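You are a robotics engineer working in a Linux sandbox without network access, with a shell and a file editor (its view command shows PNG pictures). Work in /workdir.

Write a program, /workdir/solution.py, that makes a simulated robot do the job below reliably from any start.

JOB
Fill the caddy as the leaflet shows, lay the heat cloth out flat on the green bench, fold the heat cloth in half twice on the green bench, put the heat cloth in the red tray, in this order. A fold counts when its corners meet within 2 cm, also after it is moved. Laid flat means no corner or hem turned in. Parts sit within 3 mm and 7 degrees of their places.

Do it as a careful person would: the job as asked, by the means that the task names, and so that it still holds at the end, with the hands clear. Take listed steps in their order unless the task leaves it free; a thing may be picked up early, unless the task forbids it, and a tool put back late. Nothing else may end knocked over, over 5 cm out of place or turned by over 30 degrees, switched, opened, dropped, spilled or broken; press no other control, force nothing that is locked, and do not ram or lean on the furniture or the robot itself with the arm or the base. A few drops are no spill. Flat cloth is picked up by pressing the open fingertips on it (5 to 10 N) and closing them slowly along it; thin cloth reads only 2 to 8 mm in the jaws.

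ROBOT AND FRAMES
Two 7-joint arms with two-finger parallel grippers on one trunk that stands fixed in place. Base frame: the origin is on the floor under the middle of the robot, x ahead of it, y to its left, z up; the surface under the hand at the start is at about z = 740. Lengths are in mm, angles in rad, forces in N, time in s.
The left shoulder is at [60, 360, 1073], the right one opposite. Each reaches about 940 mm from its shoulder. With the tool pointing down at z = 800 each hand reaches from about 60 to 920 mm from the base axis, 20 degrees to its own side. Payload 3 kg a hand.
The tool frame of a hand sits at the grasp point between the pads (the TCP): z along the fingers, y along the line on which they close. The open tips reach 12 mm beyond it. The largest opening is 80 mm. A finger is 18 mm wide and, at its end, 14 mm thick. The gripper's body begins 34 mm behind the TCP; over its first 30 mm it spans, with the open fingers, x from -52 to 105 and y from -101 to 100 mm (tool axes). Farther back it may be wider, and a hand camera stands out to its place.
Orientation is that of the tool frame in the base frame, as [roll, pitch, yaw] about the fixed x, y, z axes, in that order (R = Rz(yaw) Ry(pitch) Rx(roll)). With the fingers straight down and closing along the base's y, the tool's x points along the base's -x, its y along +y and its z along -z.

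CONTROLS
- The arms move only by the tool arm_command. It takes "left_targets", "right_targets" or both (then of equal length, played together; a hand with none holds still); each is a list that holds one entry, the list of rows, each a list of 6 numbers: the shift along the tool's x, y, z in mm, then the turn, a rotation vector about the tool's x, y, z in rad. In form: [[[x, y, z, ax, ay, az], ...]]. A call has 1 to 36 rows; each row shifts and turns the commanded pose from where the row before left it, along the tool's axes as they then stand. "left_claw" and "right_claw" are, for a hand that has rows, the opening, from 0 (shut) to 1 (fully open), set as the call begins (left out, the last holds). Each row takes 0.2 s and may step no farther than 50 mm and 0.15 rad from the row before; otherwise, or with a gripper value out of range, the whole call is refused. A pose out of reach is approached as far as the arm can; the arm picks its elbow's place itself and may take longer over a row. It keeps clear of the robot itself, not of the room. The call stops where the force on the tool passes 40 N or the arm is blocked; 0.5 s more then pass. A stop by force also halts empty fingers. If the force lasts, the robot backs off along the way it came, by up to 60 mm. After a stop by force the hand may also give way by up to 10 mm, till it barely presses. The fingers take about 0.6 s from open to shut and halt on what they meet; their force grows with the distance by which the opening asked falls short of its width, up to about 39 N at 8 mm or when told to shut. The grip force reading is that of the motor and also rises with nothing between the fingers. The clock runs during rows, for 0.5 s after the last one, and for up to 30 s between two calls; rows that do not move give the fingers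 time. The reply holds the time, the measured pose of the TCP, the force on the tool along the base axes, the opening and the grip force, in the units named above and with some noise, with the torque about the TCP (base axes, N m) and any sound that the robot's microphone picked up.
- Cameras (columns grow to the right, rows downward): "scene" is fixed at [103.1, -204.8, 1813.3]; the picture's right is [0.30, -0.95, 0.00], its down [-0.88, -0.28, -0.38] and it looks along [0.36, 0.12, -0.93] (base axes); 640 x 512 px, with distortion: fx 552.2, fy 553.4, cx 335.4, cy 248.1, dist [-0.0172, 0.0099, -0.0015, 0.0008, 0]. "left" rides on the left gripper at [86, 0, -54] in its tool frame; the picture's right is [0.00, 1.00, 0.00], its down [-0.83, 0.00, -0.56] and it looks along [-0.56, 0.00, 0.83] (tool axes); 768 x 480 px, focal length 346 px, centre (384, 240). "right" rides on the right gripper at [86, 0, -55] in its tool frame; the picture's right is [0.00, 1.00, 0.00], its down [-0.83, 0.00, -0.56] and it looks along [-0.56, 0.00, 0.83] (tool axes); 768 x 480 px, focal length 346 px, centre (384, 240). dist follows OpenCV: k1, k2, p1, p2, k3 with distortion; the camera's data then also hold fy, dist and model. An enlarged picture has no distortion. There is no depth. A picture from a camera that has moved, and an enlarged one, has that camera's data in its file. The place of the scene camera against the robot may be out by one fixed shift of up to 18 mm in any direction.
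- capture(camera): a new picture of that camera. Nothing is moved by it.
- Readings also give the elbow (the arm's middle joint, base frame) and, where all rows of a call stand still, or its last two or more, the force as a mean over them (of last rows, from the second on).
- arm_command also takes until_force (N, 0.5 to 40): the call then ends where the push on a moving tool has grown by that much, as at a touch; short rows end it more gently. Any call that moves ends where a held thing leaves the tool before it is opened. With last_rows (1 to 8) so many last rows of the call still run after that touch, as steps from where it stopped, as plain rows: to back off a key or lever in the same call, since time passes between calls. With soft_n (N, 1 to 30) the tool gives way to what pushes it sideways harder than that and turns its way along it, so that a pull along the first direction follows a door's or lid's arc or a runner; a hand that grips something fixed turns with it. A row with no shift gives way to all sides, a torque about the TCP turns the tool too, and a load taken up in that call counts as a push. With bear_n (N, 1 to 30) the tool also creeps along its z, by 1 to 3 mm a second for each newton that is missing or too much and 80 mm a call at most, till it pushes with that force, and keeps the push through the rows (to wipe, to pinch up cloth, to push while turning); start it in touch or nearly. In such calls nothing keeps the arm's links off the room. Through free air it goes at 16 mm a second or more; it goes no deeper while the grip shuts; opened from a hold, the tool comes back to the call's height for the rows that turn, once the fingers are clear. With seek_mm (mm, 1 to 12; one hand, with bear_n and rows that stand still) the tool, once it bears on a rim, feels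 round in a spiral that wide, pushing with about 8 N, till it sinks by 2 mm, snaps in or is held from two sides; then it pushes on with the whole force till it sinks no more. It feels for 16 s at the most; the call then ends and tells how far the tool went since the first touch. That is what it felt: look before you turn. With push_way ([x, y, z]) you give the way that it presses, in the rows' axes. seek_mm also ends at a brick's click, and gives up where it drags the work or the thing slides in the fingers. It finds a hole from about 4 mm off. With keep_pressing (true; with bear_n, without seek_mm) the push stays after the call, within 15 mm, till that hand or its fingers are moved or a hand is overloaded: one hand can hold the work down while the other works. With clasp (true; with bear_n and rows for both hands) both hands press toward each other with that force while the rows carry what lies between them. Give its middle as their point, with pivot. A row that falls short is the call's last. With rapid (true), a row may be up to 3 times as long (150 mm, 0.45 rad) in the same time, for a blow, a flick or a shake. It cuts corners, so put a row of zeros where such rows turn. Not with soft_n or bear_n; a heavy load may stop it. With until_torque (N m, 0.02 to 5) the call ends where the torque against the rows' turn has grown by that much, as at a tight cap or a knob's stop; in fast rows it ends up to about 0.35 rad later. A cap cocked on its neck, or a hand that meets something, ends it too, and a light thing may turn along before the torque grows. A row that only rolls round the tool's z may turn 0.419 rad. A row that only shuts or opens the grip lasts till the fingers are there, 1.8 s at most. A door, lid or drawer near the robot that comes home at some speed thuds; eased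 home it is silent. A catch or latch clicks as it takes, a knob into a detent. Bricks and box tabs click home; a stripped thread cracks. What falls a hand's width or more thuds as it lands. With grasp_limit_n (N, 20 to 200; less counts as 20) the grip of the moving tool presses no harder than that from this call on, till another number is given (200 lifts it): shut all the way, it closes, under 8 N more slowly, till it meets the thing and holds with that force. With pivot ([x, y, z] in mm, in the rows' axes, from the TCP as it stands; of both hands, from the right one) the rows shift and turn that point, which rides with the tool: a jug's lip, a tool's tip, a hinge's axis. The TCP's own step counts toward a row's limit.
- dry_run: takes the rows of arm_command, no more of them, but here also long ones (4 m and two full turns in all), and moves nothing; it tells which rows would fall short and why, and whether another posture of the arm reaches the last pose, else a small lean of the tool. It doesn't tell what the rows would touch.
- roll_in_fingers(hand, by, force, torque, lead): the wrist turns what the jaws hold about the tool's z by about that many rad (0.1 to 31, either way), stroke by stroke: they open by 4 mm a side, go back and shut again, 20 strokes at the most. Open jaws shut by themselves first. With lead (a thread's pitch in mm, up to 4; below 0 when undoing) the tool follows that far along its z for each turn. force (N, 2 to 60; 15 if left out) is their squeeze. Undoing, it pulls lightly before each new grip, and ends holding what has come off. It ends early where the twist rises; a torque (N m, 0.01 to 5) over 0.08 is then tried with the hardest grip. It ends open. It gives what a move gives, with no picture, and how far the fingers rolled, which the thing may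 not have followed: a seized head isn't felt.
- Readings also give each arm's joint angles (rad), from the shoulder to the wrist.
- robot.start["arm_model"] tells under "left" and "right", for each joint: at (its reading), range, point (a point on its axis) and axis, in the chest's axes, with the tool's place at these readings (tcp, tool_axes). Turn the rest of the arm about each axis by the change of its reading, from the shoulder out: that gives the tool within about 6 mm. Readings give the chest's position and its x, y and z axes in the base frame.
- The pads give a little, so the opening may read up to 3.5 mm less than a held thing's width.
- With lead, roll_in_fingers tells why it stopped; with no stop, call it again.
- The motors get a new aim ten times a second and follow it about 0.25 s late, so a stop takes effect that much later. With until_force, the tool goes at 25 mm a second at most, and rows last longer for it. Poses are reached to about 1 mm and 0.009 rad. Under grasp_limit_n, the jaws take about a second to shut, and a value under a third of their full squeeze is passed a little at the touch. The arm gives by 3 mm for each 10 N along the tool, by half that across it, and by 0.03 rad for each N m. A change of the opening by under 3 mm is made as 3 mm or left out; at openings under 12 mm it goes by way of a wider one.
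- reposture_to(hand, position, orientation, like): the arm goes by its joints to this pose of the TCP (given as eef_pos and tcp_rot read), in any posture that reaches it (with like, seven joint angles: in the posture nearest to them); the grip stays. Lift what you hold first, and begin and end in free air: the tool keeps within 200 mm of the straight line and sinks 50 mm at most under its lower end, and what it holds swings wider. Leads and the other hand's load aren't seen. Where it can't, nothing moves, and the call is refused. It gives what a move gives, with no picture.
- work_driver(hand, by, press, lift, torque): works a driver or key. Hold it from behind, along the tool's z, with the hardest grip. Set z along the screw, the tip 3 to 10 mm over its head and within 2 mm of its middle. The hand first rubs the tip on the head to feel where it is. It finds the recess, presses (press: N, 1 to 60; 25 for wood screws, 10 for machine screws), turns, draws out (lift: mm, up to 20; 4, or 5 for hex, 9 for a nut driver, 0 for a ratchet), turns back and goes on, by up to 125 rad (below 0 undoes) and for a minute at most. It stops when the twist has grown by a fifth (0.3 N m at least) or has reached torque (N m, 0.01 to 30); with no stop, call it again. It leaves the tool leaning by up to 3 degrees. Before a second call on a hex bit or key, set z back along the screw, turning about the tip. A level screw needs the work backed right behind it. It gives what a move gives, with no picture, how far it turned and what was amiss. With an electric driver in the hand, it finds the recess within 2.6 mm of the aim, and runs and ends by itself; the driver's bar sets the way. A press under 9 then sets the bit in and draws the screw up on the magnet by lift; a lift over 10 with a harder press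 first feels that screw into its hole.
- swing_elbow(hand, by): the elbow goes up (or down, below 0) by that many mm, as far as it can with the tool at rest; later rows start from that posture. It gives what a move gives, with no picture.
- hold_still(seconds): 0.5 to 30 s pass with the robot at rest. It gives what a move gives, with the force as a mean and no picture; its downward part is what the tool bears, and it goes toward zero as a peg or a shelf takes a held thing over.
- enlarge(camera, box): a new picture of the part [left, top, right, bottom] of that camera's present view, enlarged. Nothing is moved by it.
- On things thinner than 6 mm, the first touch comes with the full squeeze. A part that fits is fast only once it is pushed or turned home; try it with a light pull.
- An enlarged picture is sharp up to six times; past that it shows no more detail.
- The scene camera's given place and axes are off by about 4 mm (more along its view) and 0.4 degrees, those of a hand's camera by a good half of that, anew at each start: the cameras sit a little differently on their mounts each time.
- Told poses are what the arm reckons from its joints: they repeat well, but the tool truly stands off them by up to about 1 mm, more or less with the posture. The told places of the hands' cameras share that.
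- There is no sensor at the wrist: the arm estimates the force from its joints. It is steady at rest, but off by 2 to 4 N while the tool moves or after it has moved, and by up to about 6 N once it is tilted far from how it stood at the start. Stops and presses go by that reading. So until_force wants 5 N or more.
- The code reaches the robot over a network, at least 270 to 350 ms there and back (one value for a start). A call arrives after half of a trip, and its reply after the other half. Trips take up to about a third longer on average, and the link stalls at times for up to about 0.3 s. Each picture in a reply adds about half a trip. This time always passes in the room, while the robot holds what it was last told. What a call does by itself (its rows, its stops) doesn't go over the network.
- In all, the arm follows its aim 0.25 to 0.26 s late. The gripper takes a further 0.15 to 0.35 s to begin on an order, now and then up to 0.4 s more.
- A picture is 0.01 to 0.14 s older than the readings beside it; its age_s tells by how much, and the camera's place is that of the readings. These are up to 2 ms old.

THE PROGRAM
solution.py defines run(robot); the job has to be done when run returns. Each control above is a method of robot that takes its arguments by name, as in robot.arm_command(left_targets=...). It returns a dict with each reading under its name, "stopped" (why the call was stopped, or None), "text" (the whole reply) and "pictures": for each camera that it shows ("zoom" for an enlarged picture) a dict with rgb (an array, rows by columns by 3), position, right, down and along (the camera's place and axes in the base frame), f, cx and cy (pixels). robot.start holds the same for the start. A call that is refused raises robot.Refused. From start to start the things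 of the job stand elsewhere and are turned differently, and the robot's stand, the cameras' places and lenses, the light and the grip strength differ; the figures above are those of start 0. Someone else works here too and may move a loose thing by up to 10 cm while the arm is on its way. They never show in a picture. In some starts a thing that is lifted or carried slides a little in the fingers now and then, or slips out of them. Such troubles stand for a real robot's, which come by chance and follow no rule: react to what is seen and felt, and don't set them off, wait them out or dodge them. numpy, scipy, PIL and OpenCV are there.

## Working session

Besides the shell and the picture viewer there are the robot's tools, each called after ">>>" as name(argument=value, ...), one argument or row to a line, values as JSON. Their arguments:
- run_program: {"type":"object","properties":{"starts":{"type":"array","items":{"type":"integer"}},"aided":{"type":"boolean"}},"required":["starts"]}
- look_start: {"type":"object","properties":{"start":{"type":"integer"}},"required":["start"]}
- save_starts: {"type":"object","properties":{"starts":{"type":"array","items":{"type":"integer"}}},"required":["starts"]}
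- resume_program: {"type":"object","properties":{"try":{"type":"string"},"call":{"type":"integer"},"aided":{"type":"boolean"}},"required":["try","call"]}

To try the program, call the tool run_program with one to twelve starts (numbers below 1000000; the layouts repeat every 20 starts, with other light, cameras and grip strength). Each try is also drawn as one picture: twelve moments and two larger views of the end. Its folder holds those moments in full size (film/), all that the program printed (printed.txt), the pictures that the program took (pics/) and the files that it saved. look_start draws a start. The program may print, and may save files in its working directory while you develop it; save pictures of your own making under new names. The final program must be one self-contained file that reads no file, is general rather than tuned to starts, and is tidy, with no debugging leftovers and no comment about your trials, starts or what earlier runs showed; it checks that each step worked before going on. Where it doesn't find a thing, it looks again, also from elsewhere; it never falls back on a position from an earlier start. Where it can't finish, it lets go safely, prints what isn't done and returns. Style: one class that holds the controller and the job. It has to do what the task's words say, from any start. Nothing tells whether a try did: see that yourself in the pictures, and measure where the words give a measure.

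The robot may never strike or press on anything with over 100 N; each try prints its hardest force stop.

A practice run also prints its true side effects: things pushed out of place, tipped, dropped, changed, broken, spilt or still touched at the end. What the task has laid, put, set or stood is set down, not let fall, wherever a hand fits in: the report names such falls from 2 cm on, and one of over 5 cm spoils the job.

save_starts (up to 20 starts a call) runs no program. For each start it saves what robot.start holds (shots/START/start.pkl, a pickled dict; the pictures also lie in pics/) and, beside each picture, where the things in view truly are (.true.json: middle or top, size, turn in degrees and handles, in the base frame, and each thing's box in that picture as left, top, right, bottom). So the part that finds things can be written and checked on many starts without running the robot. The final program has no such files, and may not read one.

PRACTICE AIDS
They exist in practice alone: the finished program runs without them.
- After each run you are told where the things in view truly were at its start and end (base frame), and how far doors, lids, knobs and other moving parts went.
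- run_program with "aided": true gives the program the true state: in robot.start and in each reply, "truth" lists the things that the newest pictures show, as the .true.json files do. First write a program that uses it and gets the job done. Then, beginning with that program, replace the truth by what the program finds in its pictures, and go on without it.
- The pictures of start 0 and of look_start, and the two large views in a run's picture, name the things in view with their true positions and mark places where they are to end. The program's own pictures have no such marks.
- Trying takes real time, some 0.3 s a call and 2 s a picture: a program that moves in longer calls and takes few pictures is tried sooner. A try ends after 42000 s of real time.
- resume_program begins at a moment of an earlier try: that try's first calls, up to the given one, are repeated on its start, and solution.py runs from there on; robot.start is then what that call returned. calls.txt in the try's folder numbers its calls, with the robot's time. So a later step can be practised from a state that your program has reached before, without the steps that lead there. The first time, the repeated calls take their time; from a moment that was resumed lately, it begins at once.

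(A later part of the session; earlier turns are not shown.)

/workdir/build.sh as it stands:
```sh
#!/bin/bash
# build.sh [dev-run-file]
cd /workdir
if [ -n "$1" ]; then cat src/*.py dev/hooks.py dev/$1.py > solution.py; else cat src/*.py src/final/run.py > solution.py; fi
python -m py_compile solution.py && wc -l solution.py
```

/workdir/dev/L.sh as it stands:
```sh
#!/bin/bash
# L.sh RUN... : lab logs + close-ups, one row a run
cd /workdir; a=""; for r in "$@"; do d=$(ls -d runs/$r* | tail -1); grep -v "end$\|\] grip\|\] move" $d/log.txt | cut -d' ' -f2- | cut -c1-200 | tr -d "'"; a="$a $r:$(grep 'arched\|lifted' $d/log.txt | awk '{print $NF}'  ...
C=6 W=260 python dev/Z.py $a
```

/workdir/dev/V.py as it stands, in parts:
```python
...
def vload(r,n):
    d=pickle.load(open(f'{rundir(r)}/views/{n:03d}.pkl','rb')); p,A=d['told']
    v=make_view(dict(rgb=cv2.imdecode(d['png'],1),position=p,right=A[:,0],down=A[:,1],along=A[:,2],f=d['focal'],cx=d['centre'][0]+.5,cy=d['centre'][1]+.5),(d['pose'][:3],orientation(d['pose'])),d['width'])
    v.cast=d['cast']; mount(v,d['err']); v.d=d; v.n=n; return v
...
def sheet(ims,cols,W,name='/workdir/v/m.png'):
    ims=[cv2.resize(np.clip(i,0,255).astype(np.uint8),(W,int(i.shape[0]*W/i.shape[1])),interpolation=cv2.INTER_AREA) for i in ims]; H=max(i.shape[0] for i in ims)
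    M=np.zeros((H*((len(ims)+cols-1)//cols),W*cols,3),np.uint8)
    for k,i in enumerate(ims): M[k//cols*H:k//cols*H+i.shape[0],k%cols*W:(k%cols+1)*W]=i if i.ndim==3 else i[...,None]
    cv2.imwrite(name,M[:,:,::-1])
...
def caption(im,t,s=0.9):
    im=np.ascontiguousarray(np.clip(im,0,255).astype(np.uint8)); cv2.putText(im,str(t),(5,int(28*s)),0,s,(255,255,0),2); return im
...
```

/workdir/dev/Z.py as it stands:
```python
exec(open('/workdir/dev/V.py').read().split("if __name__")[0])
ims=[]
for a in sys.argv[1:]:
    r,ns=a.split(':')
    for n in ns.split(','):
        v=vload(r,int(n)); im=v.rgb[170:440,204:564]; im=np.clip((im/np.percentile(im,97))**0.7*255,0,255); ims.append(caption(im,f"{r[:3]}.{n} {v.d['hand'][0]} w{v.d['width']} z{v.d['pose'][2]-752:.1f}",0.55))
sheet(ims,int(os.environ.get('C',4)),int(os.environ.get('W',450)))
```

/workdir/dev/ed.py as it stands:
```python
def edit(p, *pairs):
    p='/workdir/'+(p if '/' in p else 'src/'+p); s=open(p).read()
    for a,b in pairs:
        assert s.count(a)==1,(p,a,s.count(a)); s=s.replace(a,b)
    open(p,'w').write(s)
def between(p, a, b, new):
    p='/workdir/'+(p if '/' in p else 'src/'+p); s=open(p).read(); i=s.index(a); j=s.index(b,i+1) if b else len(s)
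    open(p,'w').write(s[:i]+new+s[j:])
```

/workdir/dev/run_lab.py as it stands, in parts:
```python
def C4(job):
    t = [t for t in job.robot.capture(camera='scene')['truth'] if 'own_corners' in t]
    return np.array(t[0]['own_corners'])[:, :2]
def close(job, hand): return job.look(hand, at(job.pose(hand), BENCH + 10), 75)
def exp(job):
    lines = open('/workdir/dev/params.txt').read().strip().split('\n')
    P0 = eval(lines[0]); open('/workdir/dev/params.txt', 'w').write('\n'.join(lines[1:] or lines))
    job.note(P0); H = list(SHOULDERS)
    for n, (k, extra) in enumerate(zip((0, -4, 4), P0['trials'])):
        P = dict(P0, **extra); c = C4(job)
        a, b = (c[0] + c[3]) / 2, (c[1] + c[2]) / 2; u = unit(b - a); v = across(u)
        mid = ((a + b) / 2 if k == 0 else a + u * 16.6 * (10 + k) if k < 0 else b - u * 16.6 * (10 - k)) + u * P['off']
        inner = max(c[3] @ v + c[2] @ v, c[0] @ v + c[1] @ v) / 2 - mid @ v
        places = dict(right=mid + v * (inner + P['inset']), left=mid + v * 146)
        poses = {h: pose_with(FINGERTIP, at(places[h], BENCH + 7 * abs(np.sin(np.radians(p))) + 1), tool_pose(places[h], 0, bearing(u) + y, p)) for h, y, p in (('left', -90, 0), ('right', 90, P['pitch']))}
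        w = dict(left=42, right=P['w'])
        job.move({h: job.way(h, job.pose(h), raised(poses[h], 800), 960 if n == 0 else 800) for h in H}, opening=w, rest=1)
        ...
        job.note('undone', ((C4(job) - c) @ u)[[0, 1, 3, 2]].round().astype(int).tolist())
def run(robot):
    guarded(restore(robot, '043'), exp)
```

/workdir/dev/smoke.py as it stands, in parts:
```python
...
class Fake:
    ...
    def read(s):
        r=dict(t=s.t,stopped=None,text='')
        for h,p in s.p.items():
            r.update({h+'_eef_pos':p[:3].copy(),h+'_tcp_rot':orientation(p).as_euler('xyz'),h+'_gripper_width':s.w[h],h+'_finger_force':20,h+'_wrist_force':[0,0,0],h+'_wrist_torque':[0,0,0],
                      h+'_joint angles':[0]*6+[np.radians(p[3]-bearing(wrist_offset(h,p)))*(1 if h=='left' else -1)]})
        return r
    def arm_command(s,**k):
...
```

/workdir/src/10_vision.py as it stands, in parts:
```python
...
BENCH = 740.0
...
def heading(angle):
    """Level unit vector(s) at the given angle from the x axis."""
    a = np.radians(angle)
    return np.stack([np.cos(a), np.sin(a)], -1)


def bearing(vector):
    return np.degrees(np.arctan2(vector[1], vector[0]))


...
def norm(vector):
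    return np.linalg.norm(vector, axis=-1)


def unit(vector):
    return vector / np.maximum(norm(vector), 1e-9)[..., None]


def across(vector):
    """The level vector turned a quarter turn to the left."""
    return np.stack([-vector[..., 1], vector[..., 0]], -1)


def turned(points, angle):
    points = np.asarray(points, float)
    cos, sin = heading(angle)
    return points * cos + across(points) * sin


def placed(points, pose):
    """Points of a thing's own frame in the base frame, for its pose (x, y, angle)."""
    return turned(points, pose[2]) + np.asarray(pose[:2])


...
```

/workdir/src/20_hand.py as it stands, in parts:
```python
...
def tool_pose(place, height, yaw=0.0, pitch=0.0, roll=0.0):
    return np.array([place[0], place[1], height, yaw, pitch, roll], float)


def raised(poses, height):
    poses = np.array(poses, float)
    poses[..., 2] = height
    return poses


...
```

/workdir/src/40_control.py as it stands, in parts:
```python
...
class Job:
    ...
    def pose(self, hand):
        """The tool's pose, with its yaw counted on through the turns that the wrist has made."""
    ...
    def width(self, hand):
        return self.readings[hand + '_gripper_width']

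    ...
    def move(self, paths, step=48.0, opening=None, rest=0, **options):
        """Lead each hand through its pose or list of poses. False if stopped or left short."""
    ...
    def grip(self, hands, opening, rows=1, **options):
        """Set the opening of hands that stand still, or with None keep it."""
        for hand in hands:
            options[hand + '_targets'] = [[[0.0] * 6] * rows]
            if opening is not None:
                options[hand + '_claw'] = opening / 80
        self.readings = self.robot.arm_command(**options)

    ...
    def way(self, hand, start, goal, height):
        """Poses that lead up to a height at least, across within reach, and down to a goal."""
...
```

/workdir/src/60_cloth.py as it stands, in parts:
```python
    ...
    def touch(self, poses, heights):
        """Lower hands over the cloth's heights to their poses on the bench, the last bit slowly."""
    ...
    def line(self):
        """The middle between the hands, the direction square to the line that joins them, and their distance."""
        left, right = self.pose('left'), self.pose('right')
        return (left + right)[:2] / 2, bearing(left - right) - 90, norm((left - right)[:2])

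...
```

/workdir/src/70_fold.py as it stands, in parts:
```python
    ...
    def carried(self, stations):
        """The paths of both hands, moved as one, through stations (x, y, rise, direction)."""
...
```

>>> resume_program(
  try="062_start116",
  call=239,
  aided=true,
)

```text
start 116: the program ran to its end; ended at 600 s after 55 calls; force stops 0; side effects: kit tray was pushed out of place; heat cloth is still touched; picture: runs/064_start116/film.png
truly, at the start (base frame, mm): wooden caddy middle [519.0, 327.0, 757.0], turned -82.0 degrees; green stringer tube middle [617.0, 415.0, 797.0], turned -101.0 degrees; red stringer tube middle [622.0, 293.0, 797.0], turned -71.0 degrees; blue stringer tube middle [617.0, 201.0, 797.0], turned -62.0 degrees; black stringer tube middle [615.0, 124.0, 797.0], turned -69.0 degrees; short candle middle [412.0, 466.0, 779.0], turned -113.0 degrees; short candle middle [356.0, 261.0, 779.0], turned -127.0 degrees; candle block middle [559.0, 172.0, 765.0], turned -37.0 degrees; glue bottle middle [445.0, 543.0, 784.0], turned 109.0 degrees; heat cloth middle [537.0, -24.0, 759.0], its own corners [[526.0, 71.0, 747.0], [455.0, -52.0, 741.0], [499.0, -168.0, 741.0], [672.0, 14.0, 741.0]], 30% lying open; green bench top [670.0, -7.0, 740.0], turned 90.0 degrees; kit tray top [540.0, -385.0, 744.0], turned -90.0 degrees; leaflet middle [829.0, 302.0, 873.0], turned -99.0 degrees; red tray middle [540.0, -385.0, 755.0], turned -90.0 degrees
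truly, at the end (base frame, mm): wooden caddy middle [519.0, 328.0, 757.0], turned -83.0 degrees; green stringer tube middle [556.0, 269.0, 805.0], turned -104.0 degrees; red stringer tube middle [539.0, 394.0, 805.0], turned -71.0 degrees; blue stringer tube middle [550.0, 311.0, 805.0], turned -63.0 degrees; black stringer tube middle [545.0, 352.0, 805.0], turned -62.0 degrees; short candle middle [490.0, 343.0, 787.0], turned -150.0 degrees; short candle middle [484.0, 384.0, 787.0], turned -128.0 degrees; candle block middle [493.0, 306.0, 773.0], turned -82.0 degrees; glue bottle middle [500.0, 264.0, 792.0], turned 107.0 degrees; heat cloth middle [584.0, -68.0, 744.0], its own corners [[415.0, -13.0, 742.0], [630.0, -223.0, 741.0], [650.0, -232.0, 744.0], [418.0, -8.0, 742.0]], 48% lying open; green bench top [670.0, -7.0, 740.0], turned 90.0 degrees; kit tray top [541.0, -470.0, 744.0], turned -90.0 degrees; red tray middle [541.0, -470.0, 755.0], turned -90.0 degrees; leaflet middle [829.0, 302.0, 873.0], turned -99.0 degrees
```

>>> resume_program(
  try="062_start116",
  call=239,
  aided=true,
)

```text
start 116: the program ran to its end; ended at 607 s after 58 calls; force stops 0; side effects: kit tray was pushed out of place; heat cloth is still touched; picture: runs/065_start116/film.png
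truly, at the start (base frame, mm): wooden caddy middle [519.0, 327.0, 757.0], turned -82.0 degrees; green stringer tube middle [617.0, 415.0, 797.0], turned -101.0 degrees; red stringer tube middle [622.0, 293.0, 797.0], turned -71.0 degrees; blue stringer tube middle [617.0, 201.0, 797.0], turned -62.0 degrees; black stringer tube middle [615.0, 124.0, 797.0], turned -69.0 degrees; short candle middle [412.0, 466.0, 779.0], turned -113.0 degrees; short candle middle [356.0, 261.0, 779.0], turned -127.0 degrees; candle block middle [559.0, 172.0, 765.0], turned -37.0 degrees; glue bottle middle [445.0, 543.0, 784.0], turned 109.0 degrees; heat cloth middle [537.0, -24.0, 759.0], its own corners [[526.0, 71.0, 747.0], [455.0, -52.0, 741.0], [499.0, -168.0, 741.0], [672.0, 14.0, 741.0]], 30% lying open; green bench top [670.0, -7.0, 740.0], turned 90.0 degrees; kit tray top [540.0, -385.0, 744.0], turned -90.0 degrees; leaflet middle [829.0, 302.0, 873.0], turned -99.0 degrees; red tray middle [540.0, -385.0, 755.0], turned -90.0 degrees
truly, at the end (base frame, mm): wooden caddy middle [519.0, 328.0, 757.0], turned -83.0 degrees; green stringer tube middle [556.0, 269.0, 805.0], turned -104.0 degrees; red stringer tube middle [539.0, 394.0, 805.0], turned -71.0 degrees; blue stringer tube middle [550.0, 311.0, 805.0], turned -63.0 degrees; black stringer tube middle [545.0, 352.0, 805.0], turned -62.0 degrees; short candle middle [490.0, 343.0, 787.0], turned -150.0 degrees; short candle middle [484.0, 384.0, 787.0], turned -128.0 degrees; candle block middle [493.0, 306.0, 773.0], turned -82.0 degrees; glue bottle middle [500.0, 264.0, 792.0], turned 107.0 degrees; heat cloth middle [583.0, -65.0, 744.0], its own corners [[413.0, -12.0, 743.0], [630.0, -218.0, 741.0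], [651.0, -226.0, 743.0], [415.0, -4.0, 743.0]], 47% lying open; green bench top [670.0, -7.0, 740.0], turned 90.0 degrees; kit tray top [541.0, -470.0, 744.0], turned -90.0 degrees; red tray middle [541.0, -470.0, 755.0], turned -90.0 degrees; leaflet middle [829.0, 302.0, 873.0], turned -99.0 degrees
```

```bash
cd /workdir; dev/L.sh 063 064 065
```

```text
{F: 7, w: 42, stages: (23,), rise: 2, pitch: -8, inset: 12, trials: [{off: 0}, {off: -3}, {off: 3}]}
arched 0 [((754.5), 19.1, 0.0), ((755.8), 19.1, 0.0)] [13, -11, 8, -9] [False] 1
lifted 0 [((768.7), 4.6, 16.8), ((769.6), 2.7, 9.4)] [19, -17, 9, -12] [False, False] 2
undone [11, -4, 0, -1]
arched 1 [((754.4), 17.6, 0.4), ((755.7), 19.1, 0.0)] [9, -8, 7, -10] [False] 3
lifted 1 [((768.3), 4.2, 20.8), ((769.8), 2.5, 19.1)] [12, -12, 4, -14] [False, False] 4
undone [-6, -11, -3, -13]
arched 2 [((754.5), 17.2, 1.3), ((755.8), 17.2, 1.9)] [0, -9, 1, -3] [False] 5
lifted 2 [((767.5), 3.6, 22.5), ((768.5), 2.5, 22.7)] [6, -13, 4, -1] [False, False] 6
{F: 12, w: 44, stages: (14, 28), rise: 1.5, pitch: 0, inset: 12, trials: [{off: 0}, {off: -3}, {off: 3}]}
arched 0 [((754.2), 12.0, 1.3), ((754.6), 15.1, 0.0)] [16, -15, 12, -11] [False, False] 1
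lifted 0 [((766.4), 4.2, 22.8), ((767.7), 2.5, 23.6)] [19, -19, 9, -11] [False, False, False] 2
undone [11, -1, 1, 0]
arched 1 [((754.2), 12.8, 2.1), ((754.7), 16.4, 2.9)] [13, -11, 10, -11] [False, False] 3
lifted 1 [((767.7), 0.0, 18.2), ((767.9), 2.5, 23.4)] [18, -15, 5, -12] [False, False, False] 4
undone [-6, -15, -3, -12]
arched 2 [((754.9), 12.0, 0.4), ((755.1), 13.0, 0.1)] [4, -3, 5, 3] [False, True] 5
lifted 2 [((767.9), 4.2, 23.1), ((767.7), 2.1, 17.6)] [4, -10, 5, 0] [False, True, False] 6
{F: 7, w: 44, stages: (10, 20, 30), rise: 1.5, pitch: 0, inset: 5, trials: [{off: 0}, {off: -3}, {off: 3}]}
arched 0 [((754.4), 12.2, 0.8), ((754.9), 13.7, 2.0)] [14, -15, 12, -11] [False, False, False] 1
lifted 0 [((768.3), 4.6, 23.1), ((768.2), 2.5, 22.9)] [21, -18, 12, -12] [False, False, False, False] 2
undone [6, -3, -2, -4]
arched 1 [((754.5), 12.6, 2.0), ((754.7), 12.8, 1.4)] [15, -11, 8, -10] [False, False, False] 3
lifted 1 [((767.6), 4.6, 23.4), ((768.0), 2.5, 23.0)] [13, -16, 2, -13] [False, False, False, False] 4
undone [-6, -13, -4, -12]
arched 2 [((754.4), 12.6, 2.0), ((754.8), 13.9, 1.1)] [1, -15, 1, -5] [False, False, False] 5
lifted 2 [((767.3), 4.2, 3.5), ((768.8), 2.5, 23.0)] [6, -13, 4, 1] [False, False, False, False] 6
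```

View /workdir/v/m.png

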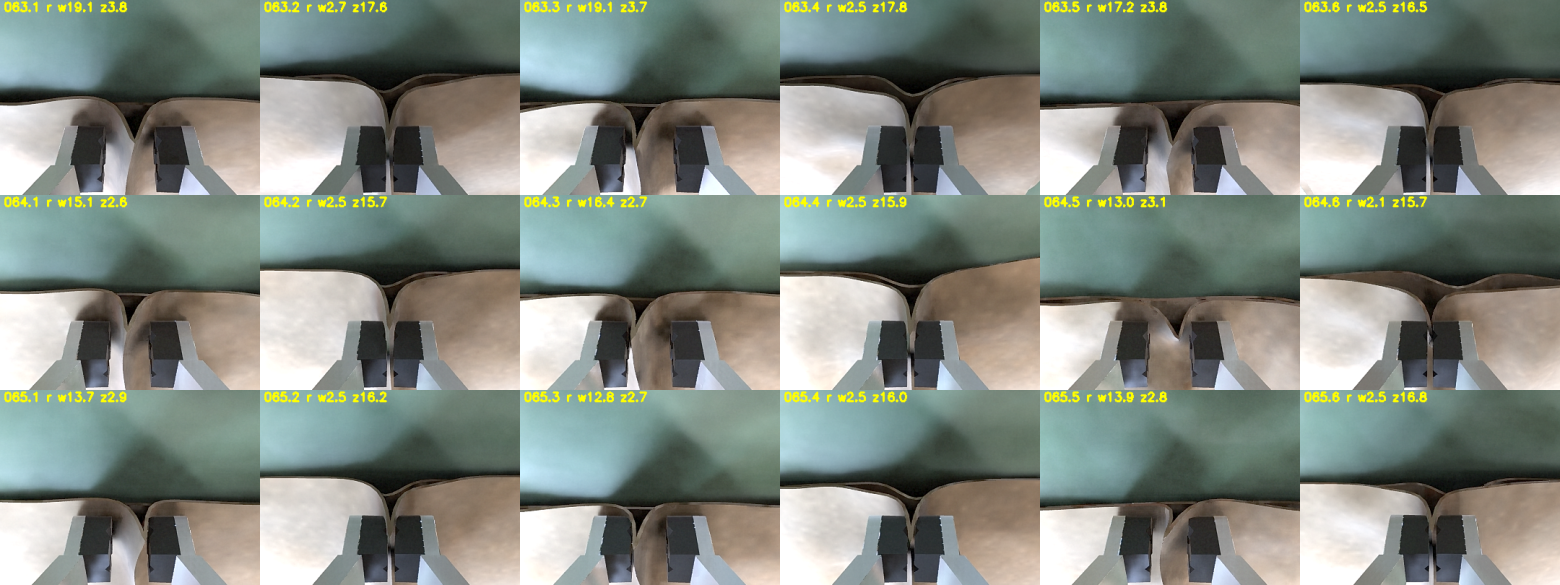

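```bash
cd /workdir && cat > /tmp/big.py <<'P'
exec(open('/workdir/dev/V.py').read().split("if __name__")[0])
ims=[]
for a in sys.argv[1:]:
    r,ns=a.split(':')
    for n in ns.split(','):
        v=vload(r,int(n)); im=v.rgb[230:400,34:734]; im=np.clip((im/np.percentile(im,97))**0.45*255,0,255); ims.append(caption(im,f"{r[:3]}.{n} w{v.d['width']} z{v.d['pose'][2]-752:.1f}",0.55))
sheet(ims,2,760)
P
python /tmp/big.py 064:1,2 065:1,2 063:3,4
```

```text
(no output)
```

View /workdir/v/m.png

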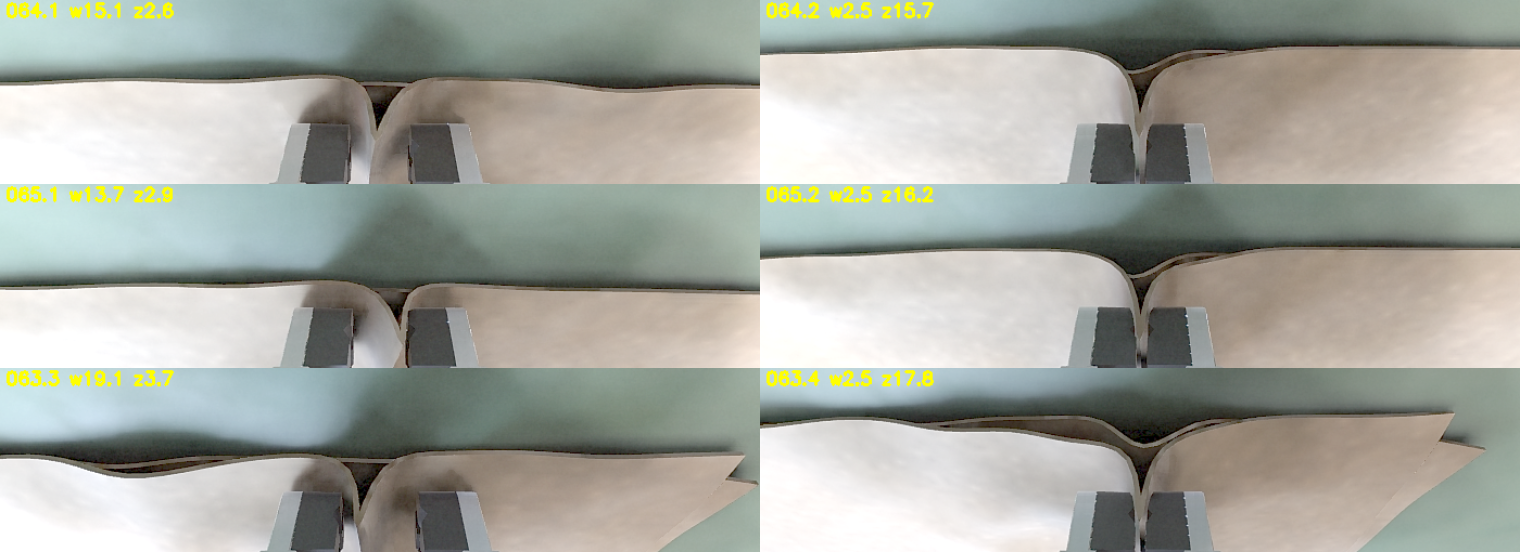

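```bash
cd /workdir; cp dev/run_lab.py dev/run_lab0.py; python - <<'P'
s=open('dev/run_lab.py').read()
a=s.index("    for n, (k, extra)"); b=s.index("def run(robot)")
new='''    P = P0; c = C4(job)
    a, b = (c[0] + c[3]) / 2, (c[1] + c[2]) / 2; u = unit(b - a); v = across(u); mid = (a + b) / 2 + u * P['off']
    places = dict(right=mid + v * P['inset'], left=mid + v * 146)
    poses = {h: tool_pose(places[h], BENCH + 13, bearing(u) + y) for h, y in (('left', -90), ('right', 90))}
    job.move({h: job.way(h, job.pose(h), raised(poses[h], 800), 960) for h in H}, opening=42, rest=1)
    job.touch(poses, dict.fromkeys(H, 8))
    job.grip(H, None, rows=3, bear_n=7)
    z0 = {h: job.pose(h) for h in H}
    def state(tag):
        job.note(tag, [(job.pose(h)[2].round(1), job.width(h), job.readings[h + '_finger_force']) for h in H], ((C4(job) - c) @ u)[[0, 1, 3, 2]].round().astype(int).tolist(), job.nv + 1)
        close(job, 'right')
    job.grip(H, 17, rows=2, bear_n=7)
    job.move({h: z0[h] + (0, 0, 2 + 2.1 * (not job.readings['stopped']), 0, 0, 0) for h in H}, step=4, rest=2)
    job.grip(H, 0, rows=2)
    for step in P['steps']:
        if step[0] == 'z': job.move({h: raised(poses[h], 752 + z) + np.r_[v * (step[3] if h == 'right' and len(step) > 3 else 0), 0, 0, 0, 0] for h, z in zip(H, step[1:3])}, step=6, rest=2)
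        elif step[0] == 'w': job.grip(['right'], step[1], rows=2)
        else: state('lifted')
    middle, angle, span = job.line(); dz = (job.pose('right') - job.pose('left'))[2]
    job.move({h: raised(job.pose(h), 752 + 70) for h in H}, step=8, opening=0, rest=2); state('lifted')
    up = 70; end = P['end']; place = np.array([530., -90, -30])
    stations = [(*middle, 196 - up, angle)] + [(*placed((65 - run, 0), place), rise - up, place[2]) for run, rise in ((220, 196), (220, 171), (10 + 1.23 * end, end + 4), (0, end))]
    paths = job.carried(stations)
    def rel(tag):
        c = np.array([t for t in job.robot.capture(camera='scene')['truth'] if 'own_corners' in t][0]['own_corners']); m, a, _ = job.line()
        job.note(tag, [job.width(h) for h in H], np.c_[turned(c[:, :2] - m, -a), c[:, 2] - 741][[0, 3, 2, 1]].astype(int).tolist(), max(round(float(norm(a - b))) for a, b in combinations(c, 2)))
    for part, step, rest in ((slice(0, 1), 22, 0), (slice(1, 3), 30, 4), (slice(3, 5), 35, 0)):
        job.move({hand: path[part] for hand, path in paths.items()}, step=step, rest=rest)
        if rest: rel('hanging')
    rel('laid')
    job.grip(H, 30, rows=2)
    job.move({h: [raised(job.pose(h), 752 + P['iron'][0]) + np.r_[heading(place[2]) * r, 0, 0, 0, 0] for r in (8, P['iron'][1])] for h in H}, step=4, rest=2)
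    job.move({h: job.pose(h) + (0, 0, 25, 0, 0, 0) for h in H}, step=5, rest=2); rel('FOLDED'); state('lifted')
'''
open('dev/run_lab.py','w').write(s[:a]+new+s[b:])
P
./build.sh run_lab; cat > dev/params.txt <<'E'
dict(off=0, inset=16, steps=[('z',40,40),'s',('w',40),'s',('z',40,8),'s',('w',0),'s'], end=9, iron=(7,40))
dict(off=0, inset=16, steps=[('z',70,70),'s',('z',70,35),('w',30),'s',('z',60,10),'s',('w',0),'s'], end=9, iron=(7,40))
E
```

```text
1972 solution.py
```

>>> resume_program(
  try="062_start116",
  call=239,
  aided=true,
)

```text
start 116: the program ran to its end; ended at 577 s after 37 calls; force stops 0; side effects: kit tray was pushed out of place; picture: runs/066_start116/film.png
truly, at the start (base frame, mm): wooden caddy middle [519.0, 327.0, 757.0], turned -82.0 degrees; green stringer tube middle [617.0, 415.0, 797.0], turned -101.0 degrees; red stringer tube middle [622.0, 293.0, 797.0], turned -71.0 degrees; blue stringer tube middle [617.0, 201.0, 797.0], turned -62.0 degrees; black stringer tube middle [615.0, 124.0, 797.0], turned -69.0 degrees; short candle middle [412.0, 466.0, 779.0], turned -113.0 degrees; short candle middle [356.0, 261.0, 779.0], turned -127.0 degrees; candle block middle [559.0, 172.0, 765.0], turned -37.0 degrees; glue bottle middle [445.0, 543.0, 784.0], turned 109.0 degrees; heat cloth middle [537.0, -24.0, 759.0], its own corners [[526.0, 71.0, 747.0], [455.0, -52.0, 741.0], [499.0, -168.0, 741.0], [672.0, 14.0, 741.0]], 30% lying open; green bench top [670.0, -7.0, 740.0], turned 90.0 degrees; kit tray top [540.0, -385.0, 744.0], turned -90.0 degrees; leaflet middle [829.0, 302.0, 873.0], turned -99.0 degrees; red tray middle [540.0, -385.0, 755.0], turned -90.0 degrees
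truly, at the end (base frame, mm): wooden caddy middle [519.0, 328.0, 757.0], turned -83.0 degrees; green stringer tube middle [556.0, 269.0, 805.0], turned -104.0 degrees; red stringer tube middle [539.0, 394.0, 805.0], turned -71.0 degrees; blue stringer tube middle [550.0, 311.0, 805.0], turned -63.0 degrees; black stringer tube middle [545.0, 352.0, 805.0], turned -62.0 degrees; short candle middle [490.0, 343.0, 787.0], turned -150.0 degrees; short candle middle [484.0, 384.0, 787.0], turned -128.0 degrees; candle block middle [493.0, 306.0, 773.0], turned -82.0 degrees; glue bottle middle [500.0, 264.0, 792.0], turned 107.0 degrees; heat cloth middle [536.0, -103.0, 744.0], its own corners [[433.0, -148.0, 741.0], [446.0, -149.0, 741.0], [422.0, -126.0, 741.0], [422.0, -122.0, 747.0]], 28% lying open; green bench top [670.0, -7.0, 740.0], turned 90.0 degrees; kit tray top [541.0, -470.0, 744.0], turned -90.0 degrees; red tray middle [541.0, -470.0, 755.0], turned -90.0 degrees; leaflet middle [829.0, 302.0, 873.0], turned -99.0 degrees
```

>>> resume_program(
  try="062_start116",
  call=239,
  aided=true,
)

```text
start 116: the program ran to its end; ended at 576 s after 38 calls; force stops 0; side effects: kit tray was pushed out of place; picture: runs/067_start116/film.png
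truly, at the start (base frame, mm): wooden caddy middle [519.0, 327.0, 757.0], turned -82.0 degrees; green stringer tube middle [617.0, 415.0, 797.0], turned -101.0 degrees; red stringer tube middle [622.0, 293.0, 797.0], turned -71.0 degrees; blue stringer tube middle [617.0, 201.0, 797.0], turned -62.0 degrees; black stringer tube middle [615.0, 124.0, 797.0], turned -69.0 degrees; short candle middle [412.0, 466.0, 779.0], turned -113.0 degrees; short candle middle [356.0, 261.0, 779.0], turned -127.0 degrees; candle block middle [559.0, 172.0, 765.0], turned -37.0 degrees; glue bottle middle [445.0, 543.0, 784.0], turned 109.0 degrees; heat cloth middle [537.0, -24.0, 759.0], its own corners [[526.0, 71.0, 747.0], [455.0, -52.0, 741.0], [499.0, -168.0, 741.0], [672.0, 14.0, 741.0]], 30% lying open; green bench top [670.0, -7.0, 740.0], turned 90.0 degrees; kit tray top [540.0, -385.0, 744.0], turned -90.0 degrees; leaflet middle [829.0, 302.0, 873.0], turned -99.0 degrees; red tray middle [540.0, -385.0, 755.0], turned -90.0 degrees
truly, at the end (base frame, mm): wooden caddy middle [519.0, 328.0, 757.0], turned -83.0 degrees; green stringer tube middle [556.0, 269.0, 805.0], turned -104.0 degrees; red stringer tube middle [539.0, 394.0, 805.0], turned -71.0 degrees; blue stringer tube middle [550.0, 311.0, 805.0], turned -63.0 degrees; black stringer tube middle [545.0, 352.0, 805.0], turned -62.0 degrees; short candle middle [490.0, 343.0, 787.0], turned -150.0 degrees; short candle middle [484.0, 384.0, 787.0], turned -128.0 degrees; candle block middle [493.0, 306.0, 773.0], turned -82.0 degrees; glue bottle middle [500.0, 264.0, 792.0], turned 107.0 degrees; heat cloth middle [552.0, -79.0, 750.0], its own corners [[442.0, -115.0, 741.0], [475.0, -137.0,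 741.0], [489.0, -12.0, 748.0], [464.0, -6.0, 750.0]], 29% lying open; green bench top [670.0, -7.0, 740.0], turned 90.0 degrees; kit tray top [541.0, -470.0, 744.0], turned -90.0 degrees; red tray middle [541.0, -470.0, 755.0], turned -90.0 degrees; leaflet middle [829.0, 302.0, 873.0], turned -99.0 degrees
```

```bash
cd /workdir; dev/L.sh 066 067
```

```text
{off: 0, inset: 16, steps: [(z, 40, 40), s, (w, 40), s, (z, 40, 8), s, (w, 0), s], end: 9, iron: (7, 40)}
lifted [((792.1), 4.2, 20.5), ((792.1), 2.5, 20.8)] [27, -26, 18, -21] 1
lifted [((792.0), 4.2, 21.0), ((792.0), 40.5, 0.0)] [28, -27, 18, -21] 2
lifted [((792.0), 4.2, 20.9), ((760.2), 40.5, 0.1)] [28, -27, 18, -21] 3
lifted [((792.1), 4.2, 20.7), ((760.3), 4.4, 6.9)] [35, -32, 20, -25] 4
lifted [((821.6), 4.2, 20.9), ((821.3), 4.4, 7.2)] [63, -60, 47, -52] 5
hanging [4.2, 4.4] [[-22, -98, 40], [-15, -81, 19], [19, -83, 21], [28, -88, 43]] 52
laid [4.4, 4.2] [[-131, -100, 0], [-152, -82, 6], [-149, -84, 0], [-117, -92, 0]] 37
FOLDED [30.4, 30.2] [[-161, -97, 0], [-184, -80, 6], [-182, -83, 0], [-150, -92, 0]] 37
lifted [((784.6), 30.4, 0.0), ((784.0), 30.2, 0.1)] [118, -208, 87, -247] 6
{off: 0, inset: 16, steps: [(z, 70, 70), s, (z, 70, 35), (w, 30), s, (z, 60, 10), s, (w, 0), s], end: 9, iron: (7, 40)}
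lifted [((822.6), 4.2, 23.6), ((821.9), 2.5, 22.7)] [48, -46, 41, -43] 1
lifted [((822.1), 4.2, 22.9), ((788.1), 30.4, 0.0)] [57, -53, 48, -49] 2
lifted [((811.4), 4.2, 23.0), ((761.2), 30.4, 0.0)] [57, -53, 48, -49] 3
lifted [((811.5), 4.2, 22.6), ((761.3), 12.0, 23.2)] [56, -58, 48, -52] 4
lifted [((821.8), 4.2, 23.1), ((821.9), 11.8, 22.7)] [54, -62, 47, -51] 5
hanging [4.2, 12.0] [[-9, -76, 22], [-35, 5, 0], [4, 28, 0], [16, -86, 39]] 122
laid [4.8, 12.0] [[-154, -67, 0], [-188, 38, 9], [-164, 45, 7], [-111, -69, 0]] 133
FOLDED [29.6, 29.8] [[-170, -64, 0], [-205, 41, 9], [-180, 48, 7], [-131, -67, 0]] 132
lifted [((782.3), 29.6, 0.1), ((783.5), 29.8, 0.1)] [100, -196, 34, -282] 6
```

View /workdir/v/m.png

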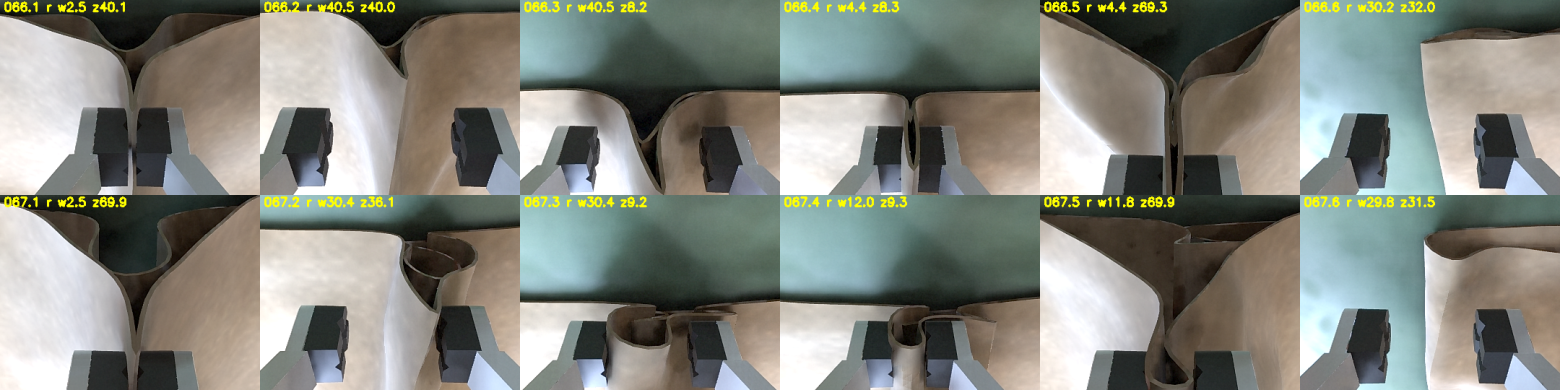

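```bash
cd /workdir; python - <<'P'
exec(open('dev/ed.py').read())
between('dev/run_lab.py', "    job.grip(H, 17, rows=2, bear_n=7)", "    for step in P['steps']:", '''    for w in P['pre']:
        job.readings = job.robot.arm_command(bear_n=7, left_claw=17 / 80, right_claw=w / 80, **{h + '_targets': [[[0.0] * 6] * 2] for h in H})
    job.move({h: z0[h] + (0, 0, 2 + 2.1 * (not job.readings['stopped']), 0, 0, 0) for h in H}, step=4, rest=2)
    job.grip(['left'], 0, rows=2)
''')
P
./build.sh run_lab; cat > dev/params.txt <<'E'
dict(off=0, inset=16, pre=(17,), steps=[('w',50),('z',4,35),'s',('z',55,45),'s',('z',55,8,8),'s',('w',0),'s'], end=9, iron=(7,40))
dict(off=0, inset=16, pre=(42,), steps=[('w',50),('z',4,35),'s',('z',55,45),'s',('z',55,8,8),'s',('w',0),'s'], end=9, iron=(7,40))
E
```

```text
1973 solution.py
```

>>> resume_program(
  try="062_start116",
  call=239,
  aided=true,
)

```text
start 116: the program ran to its end; ended at 577 s after 38 calls; force stops 0; side effects: kit tray was pushed out of place; heat cloth is still touched; picture: runs/068_start116/film.png
truly, at the start (base frame, mm): wooden caddy middle [519.0, 327.0, 757.0], turned -82.0 degrees; green stringer tube middle [617.0, 415.0, 797.0], turned -101.0 degrees; red stringer tube middle [622.0, 293.0, 797.0], turned -71.0 degrees; blue stringer tube middle [617.0, 201.0, 797.0], turned -62.0 degrees; black stringer tube middle [615.0, 124.0, 797.0], turned -69.0 degrees; short candle middle [412.0, 466.0, 779.0], turned -113.0 degrees; short candle middle [356.0, 261.0, 779.0], turned -127.0 degrees; candle block middle [559.0, 172.0, 765.0], turned -37.0 degrees; glue bottle middle [445.0, 543.0, 784.0], turned 109.0 degrees; heat cloth middle [537.0, -24.0, 759.0], its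 own corners [[526.0, 71.0, 747.0], [455.0, -52.0, 741.0], [499.0, -168.0, 741.0], [672.0, 14.0, 741.0]], 30% lying open; green bench top [670.0, -7.0, 740.0], turned 90.0 degrees; kit tray top [540.0, -385.0, 744.0], turned -90.0 degrees; leaflet middle [829.0, 302.0, 873.0], turned -99.0 degrees; red tray middle [540.0, -385.0, 755.0], turned -90.0 degrees
truly, at the end (base frame, mm): wooden caddy middle [519.0, 328.0, 757.0], turned -83.0 degrees; green stringer tube middle [556.0, 269.0, 805.0], turned -104.0 degrees; red stringer tube middle [539.0, 394.0, 805.0], turned -71.0 degrees; blue stringer tube middle [550.0, 311.0, 805.0], turned -63.0 degrees; black stringer tube middle [545.0, 352.0, 805.0], turned -62.0 degrees; short candle middle [490.0, 343.0, 787.0], turned -150.0 degrees; short candle middle [484.0, 384.0, 787.0], turned -128.0 degrees; candle block middle [493.0, 306.0, 773.0], turned -82.0 degrees; glue bottle middle [500.0, 264.0, 792.0], turned 107.0 degrees; heat cloth middle [562.0, -124.0, 747.0], its own corners [[462.0, -177.0, 742.0], [506.0, -173.0, 741.0], [463.0, -174.0, 741.0], [462.0, -170.0, 742.0]], 25% lying open; green bench top [670.0, -7.0, 740.0], turned 90.0 degrees; red tray middle [541.0, -470.0, 755.0], turned -90.0 degrees; leaflet middle [829.0, 302.0, 873.0], turned -99.0 degrees
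```

>>> resume_program(
  try="062_start116",
  call=239,
  aided=true,
)

```text
start 116: the program ran to its end; ended at 576 s after 38 calls; force stops 0; side effects: kit tray was pushed out of place; picture: runs/069_start116/film.png
truly, at the start (base frame, mm): wooden caddy middle [519.0, 327.0, 757.0], turned -82.0 degrees; green stringer tube middle [617.0, 415.0, 797.0], turned -101.0 degrees; red stringer tube middle [622.0, 293.0, 797.0], turned -71.0 degrees; blue stringer tube middle [617.0, 201.0, 797.0], turned -62.0 degrees; black stringer tube middle [615.0, 124.0, 797.0], turned -69.0 degrees; short candle middle [412.0, 466.0, 779.0], turned -113.0 degrees; short candle middle [356.0, 261.0, 779.0], turned -127.0 degrees; candle block middle [559.0, 172.0, 765.0], turned -37.0 degrees; glue bottle middle [445.0, 543.0, 784.0], turned 109.0 degrees; heat cloth middle [537.0, -24.0, 759.0], its own corners [[526.0, 71.0, 747.0], [455.0, -52.0, 741.0], [499.0, -168.0, 741.0], [672.0, 14.0, 741.0]], 30% lying open; green bench top [670.0, -7.0, 740.0], turned 90.0 degrees; kit tray top [540.0, -385.0, 744.0], turned -90.0 degrees; leaflet middle [829.0, 302.0, 873.0], turned -99.0 degrees; red tray middle [540.0, -385.0, 755.0], turned -90.0 degrees
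truly, at the end (base frame, mm): wooden caddy middle [519.0, 328.0, 757.0], turned -83.0 degrees; green stringer tube middle [556.0, 269.0, 805.0], turned -104.0 degrees; red stringer tube middle [539.0, 394.0, 805.0], turned -71.0 degrees; blue stringer tube middle [550.0, 311.0, 805.0], turned -63.0 degrees; black stringer tube middle [545.0, 352.0, 805.0], turned -62.0 degrees; short candle middle [490.0, 343.0, 787.0], turned -150.0 degrees; short candle middle [484.0, 384.0, 787.0], turned -128.0 degrees; candle block middle [493.0, 306.0, 773.0], turned -82.0 degrees; glue bottle middle [500.0, 264.0, 792.0], turned 107.0 degrees; heat cloth middle [554.0, -117.0, 745.0], its own corners [[452.0, -170.0, 745.0], [469.0, -163.0, 741.0], [447.0, -157.0, 741.0], [450.0, -157.0, 746.0]], 26% lying open; green bench top [670.0, -7.0, 740.0], turned 90.0 degrees; red tray middle [541.0, -470.0, 755.0], turned -90.0 degrees; leaflet middle [829.0, 302.0, 873.0], turned -99.0 degrees
```

```bash
cd /workdir; dev/L.sh 068 069
```

```text
{off: 0, inset: 16, pre: (17,), steps: [(w, 50), (z, 4, 35), s, (z, 55, 45), s, (z, 55, 8, 8), s, (w, 0), s], end: 9, iron: (7, 40)}
lifted [((756.1), 4.2, 22.5), ((787.3), 49.8, 0.1)] [12, -12, 7, -9] 1
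lifted [((807.2), 4.2, 23.4), ((797.0), 49.8, 0.0)] [22, -23, 17, -20] 2
lifted [((807.2), 4.2, 23.5), ((760.7), 49.8, 0.2)] [24, -23, 19, -20] 3
lifted [((807.4), 4.2, 23.0), ((761.8), 6.3, 14.0)] [44, -47, 35, -39] 4
lifted [((822.0), 4.2, 22.9), ((820.3), 4.4, 23.3)] [79, -81, 73, -70] 5
hanging [4.2, 4.4] [[-16, -99, 45], [-16, -87, 36], [-3, -87, 33], [-3, -85, 53]] 21
laid [4.4, 6.1] [[-120, -100, 2], [-124, -93, 2], [-121, -97, 0], [-83, -77, 0]] 43
FOLDED [30.4, 29.4] [[-121, -109, 1], [-124, -103, 1], [-122, -106, 0], [-85, -84, 0]] 44
lifted [((783.9), 30.4, 0.1), ((778.2), 29.4, 0.0)] [159, -149, 150, -184] 6
{off: 0, inset: 16, pre: (42,), steps: [(w, 50), (z, 4, 35), s, (z, 55, 45), s, (z, 55, 8, 8), s, (w, 0), s], end: 9, iron: (7, 40)}
lifted [((755.1), 4.2, 22.6), ((786.9), 50.0, 0.0)] [1, -4, 1, -5] 1
lifted [((806.8), 4.2, 22.8), ((796.8), 50.0, 0.0)] [11, -14, 11, -15] 2
lifted [((807.6), 4.2, 23.2), ((759.8), 50.0, 0.1)] [12, -15, 12, -17] 3
lifted [((807.6), 4.2, 23.3), ((759.9), 4.0, 23.0)] [37, -31, 32, -26] 4
lifted [((821.4), 4.2, 22.3), ((822.5), 4.0, 22.6)] [73, -62, 67, -55] 5
hanging [4.2, 4.0] [[6, -97, 43], [8, -83, 31], [23, -73, 23], [32, -74, 43]] 36
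laid [4.4, 4.8] [[-130, -96, 4], [-136, -86, 5], [-139, -87, 0], [-116, -82, 0]] 23
FOLDED [29.4, 29.6] [[-134, -106, 4], [-142, -95, 5], [-145, -97, 0], [-123, -91, 0]] 23
lifted [((784.0), 29.4, 0.1), ((783.1), 29.6, 0.0)] [147, -181, 132, -207] 6
```

View /workdir/v/m.png

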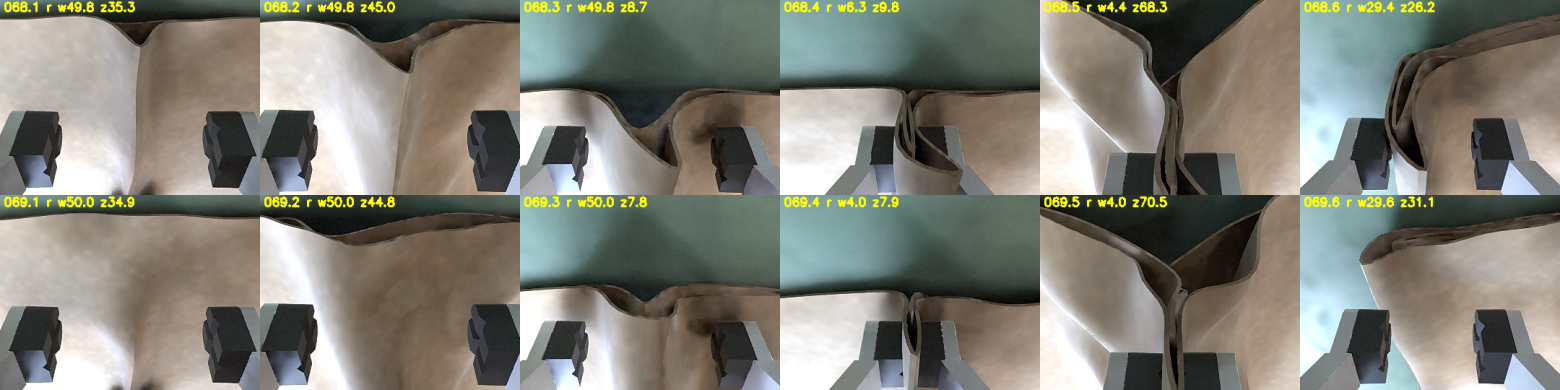

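```bash
cd /workdir; python - <<'P'
exec(open('dev/ed.py').read())
between('dev/run_lab.py', "    job.touch(poses, dict.fromkeys(H, 8))", "    for step in P['steps']:", '''    def state(tag):
        job.note(tag, [(job.pose(h)[2].round(1), job.width(h), job.readings[h + '_finger_force']) for h in H], ((C4(job) - c) @ u)[[0, 1, 3, 2]].round().astype(int).tolist(), job.nv + 1)
        close(job, 'right')
    def pinch(h, pose, to, F=7, show=False):
        job.touch({h: pose}, {h: 8})
        job.grip([h], None, rows=3, bear_n=F); z0 = job.pose(h)
        job.grip([h], to, rows=2, bear_n=F); stopped = job.readings['stopped']
        if show: state('arched')
        job.move({h: z0 + (0, 0, 2 + 0.3 * F * (not stopped), 0, 0, 0)}, step=4, rest=2)
        job.grip([h], 0, rows=2)
    pinch('left', poses['left'], 17)
''')
edit('dev/run_lab.py', ("        else: state('lifted')", "        elif step[0] == 'p': pinch('right', poses['right'] + np.r_[v * step[1], 0, 0, 0, 0], *step[2:], show=True)\n        else: state('lifted')"),
 ("job.move({h: raised(job.pose(h), 752 + 70) for h in H}, step=8, opening=0, rest=2); state('lifted')", "job.move({h: raised(job.pose(h), 752 + 70) for h in H}, step=8, opening=0, rest=2); state('lifted')"))
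P
./build.sh run_lab; cat > dev/params.txt <<'E'
dict(off=0, inset=14, steps=[('w',44),('z',32,45),'s',('p',5,19),'s'], end=9, iron=(7,40))
dict(off=0, inset=14, steps=[('w',42),('z',44,45),'s',('p',7,22,5),'s'], end=9, iron=(7,40))
dict(off=0, inset=14, steps=[('w',56),('z',52,45),'s',('z',52,14,10),('w',20),'s',('w',0),'s'], end=9, iron=(7,50))
E
```

```text
1975 solution.py
```

>>> resume_program(
  try="062_start116",
  call=239,
  aided=true,
)

```text
start 116: the program ran to its end; ended at 577 s after 39 calls; force stops 0; side effects: kit tray was pushed out of place; picture: runs/070_start116/film.png
truly, at the start (base frame, mm): wooden caddy middle [519.0, 327.0, 757.0], turned -82.0 degrees; green stringer tube middle [617.0, 415.0, 797.0], turned -101.0 degrees; red stringer tube middle [622.0, 293.0, 797.0], turned -71.0 degrees; blue stringer tube middle [617.0, 201.0, 797.0], turned -62.0 degrees; black stringer tube middle [615.0, 124.0, 797.0], turned -69.0 degrees; short candle middle [412.0, 466.0, 779.0], turned -113.0 degrees; short candle middle [356.0, 261.0, 779.0], turned -127.0 degrees; candle block middle [559.0, 172.0, 765.0], turned -37.0 degrees; glue bottle middle [445.0, 543.0, 784.0], turned 109.0 degrees; heat cloth middle [537.0, -24.0, 759.0], its own corners [[526.0, 71.0, 747.0], [455.0, -52.0, 741.0], [499.0, -168.0, 741.0], [672.0, 14.0, 741.0]], 30% lying open; green bench top [670.0, -7.0, 740.0], turned 90.0 degrees; kit tray top [540.0, -385.0, 744.0], turned -90.0 degrees; leaflet middle [829.0, 302.0, 873.0], turned -99.0 degrees; red tray middle [540.0, -385.0, 755.0], turned -90.0 degrees
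truly, at the end (base frame, mm): wooden caddy middle [519.0, 328.0, 757.0], turned -83.0 degrees; green stringer tube middle [556.0, 269.0, 805.0], turned -104.0 degrees; red stringer tube middle [539.0, 394.0, 805.0], turned -71.0 degrees; blue stringer tube middle [550.0, 311.0, 805.0], turned -63.0 degrees; black stringer tube middle [545.0, 352.0, 805.0], turned -62.0 degrees; short candle middle [490.0, 343.0, 787.0], turned -150.0 degrees; short candle middle [484.0, 384.0, 787.0], turned -128.0 degrees; candle block middle [493.0, 306.0, 773.0], turned -82.0 degrees; glue bottle middle [500.0, 264.0, 792.0], turned 107.0 degrees; heat cloth middle [544.0, -104.0, 744.0], its own corners [[434.0, -134.0, 746.0], [450.0, -145.0, 742.0], [433.0, -125.0, 741.0], [431.0, -123.0, 747.0]], 27% lying open; green bench top [670.0, -7.0, 740.0], turned 90.0 degrees; red tray middle [541.0, -470.0, 755.0], turned -90.0 degrees; leaflet middle [829.0, 302.0, 873.0], turned -99.0 degrees
```

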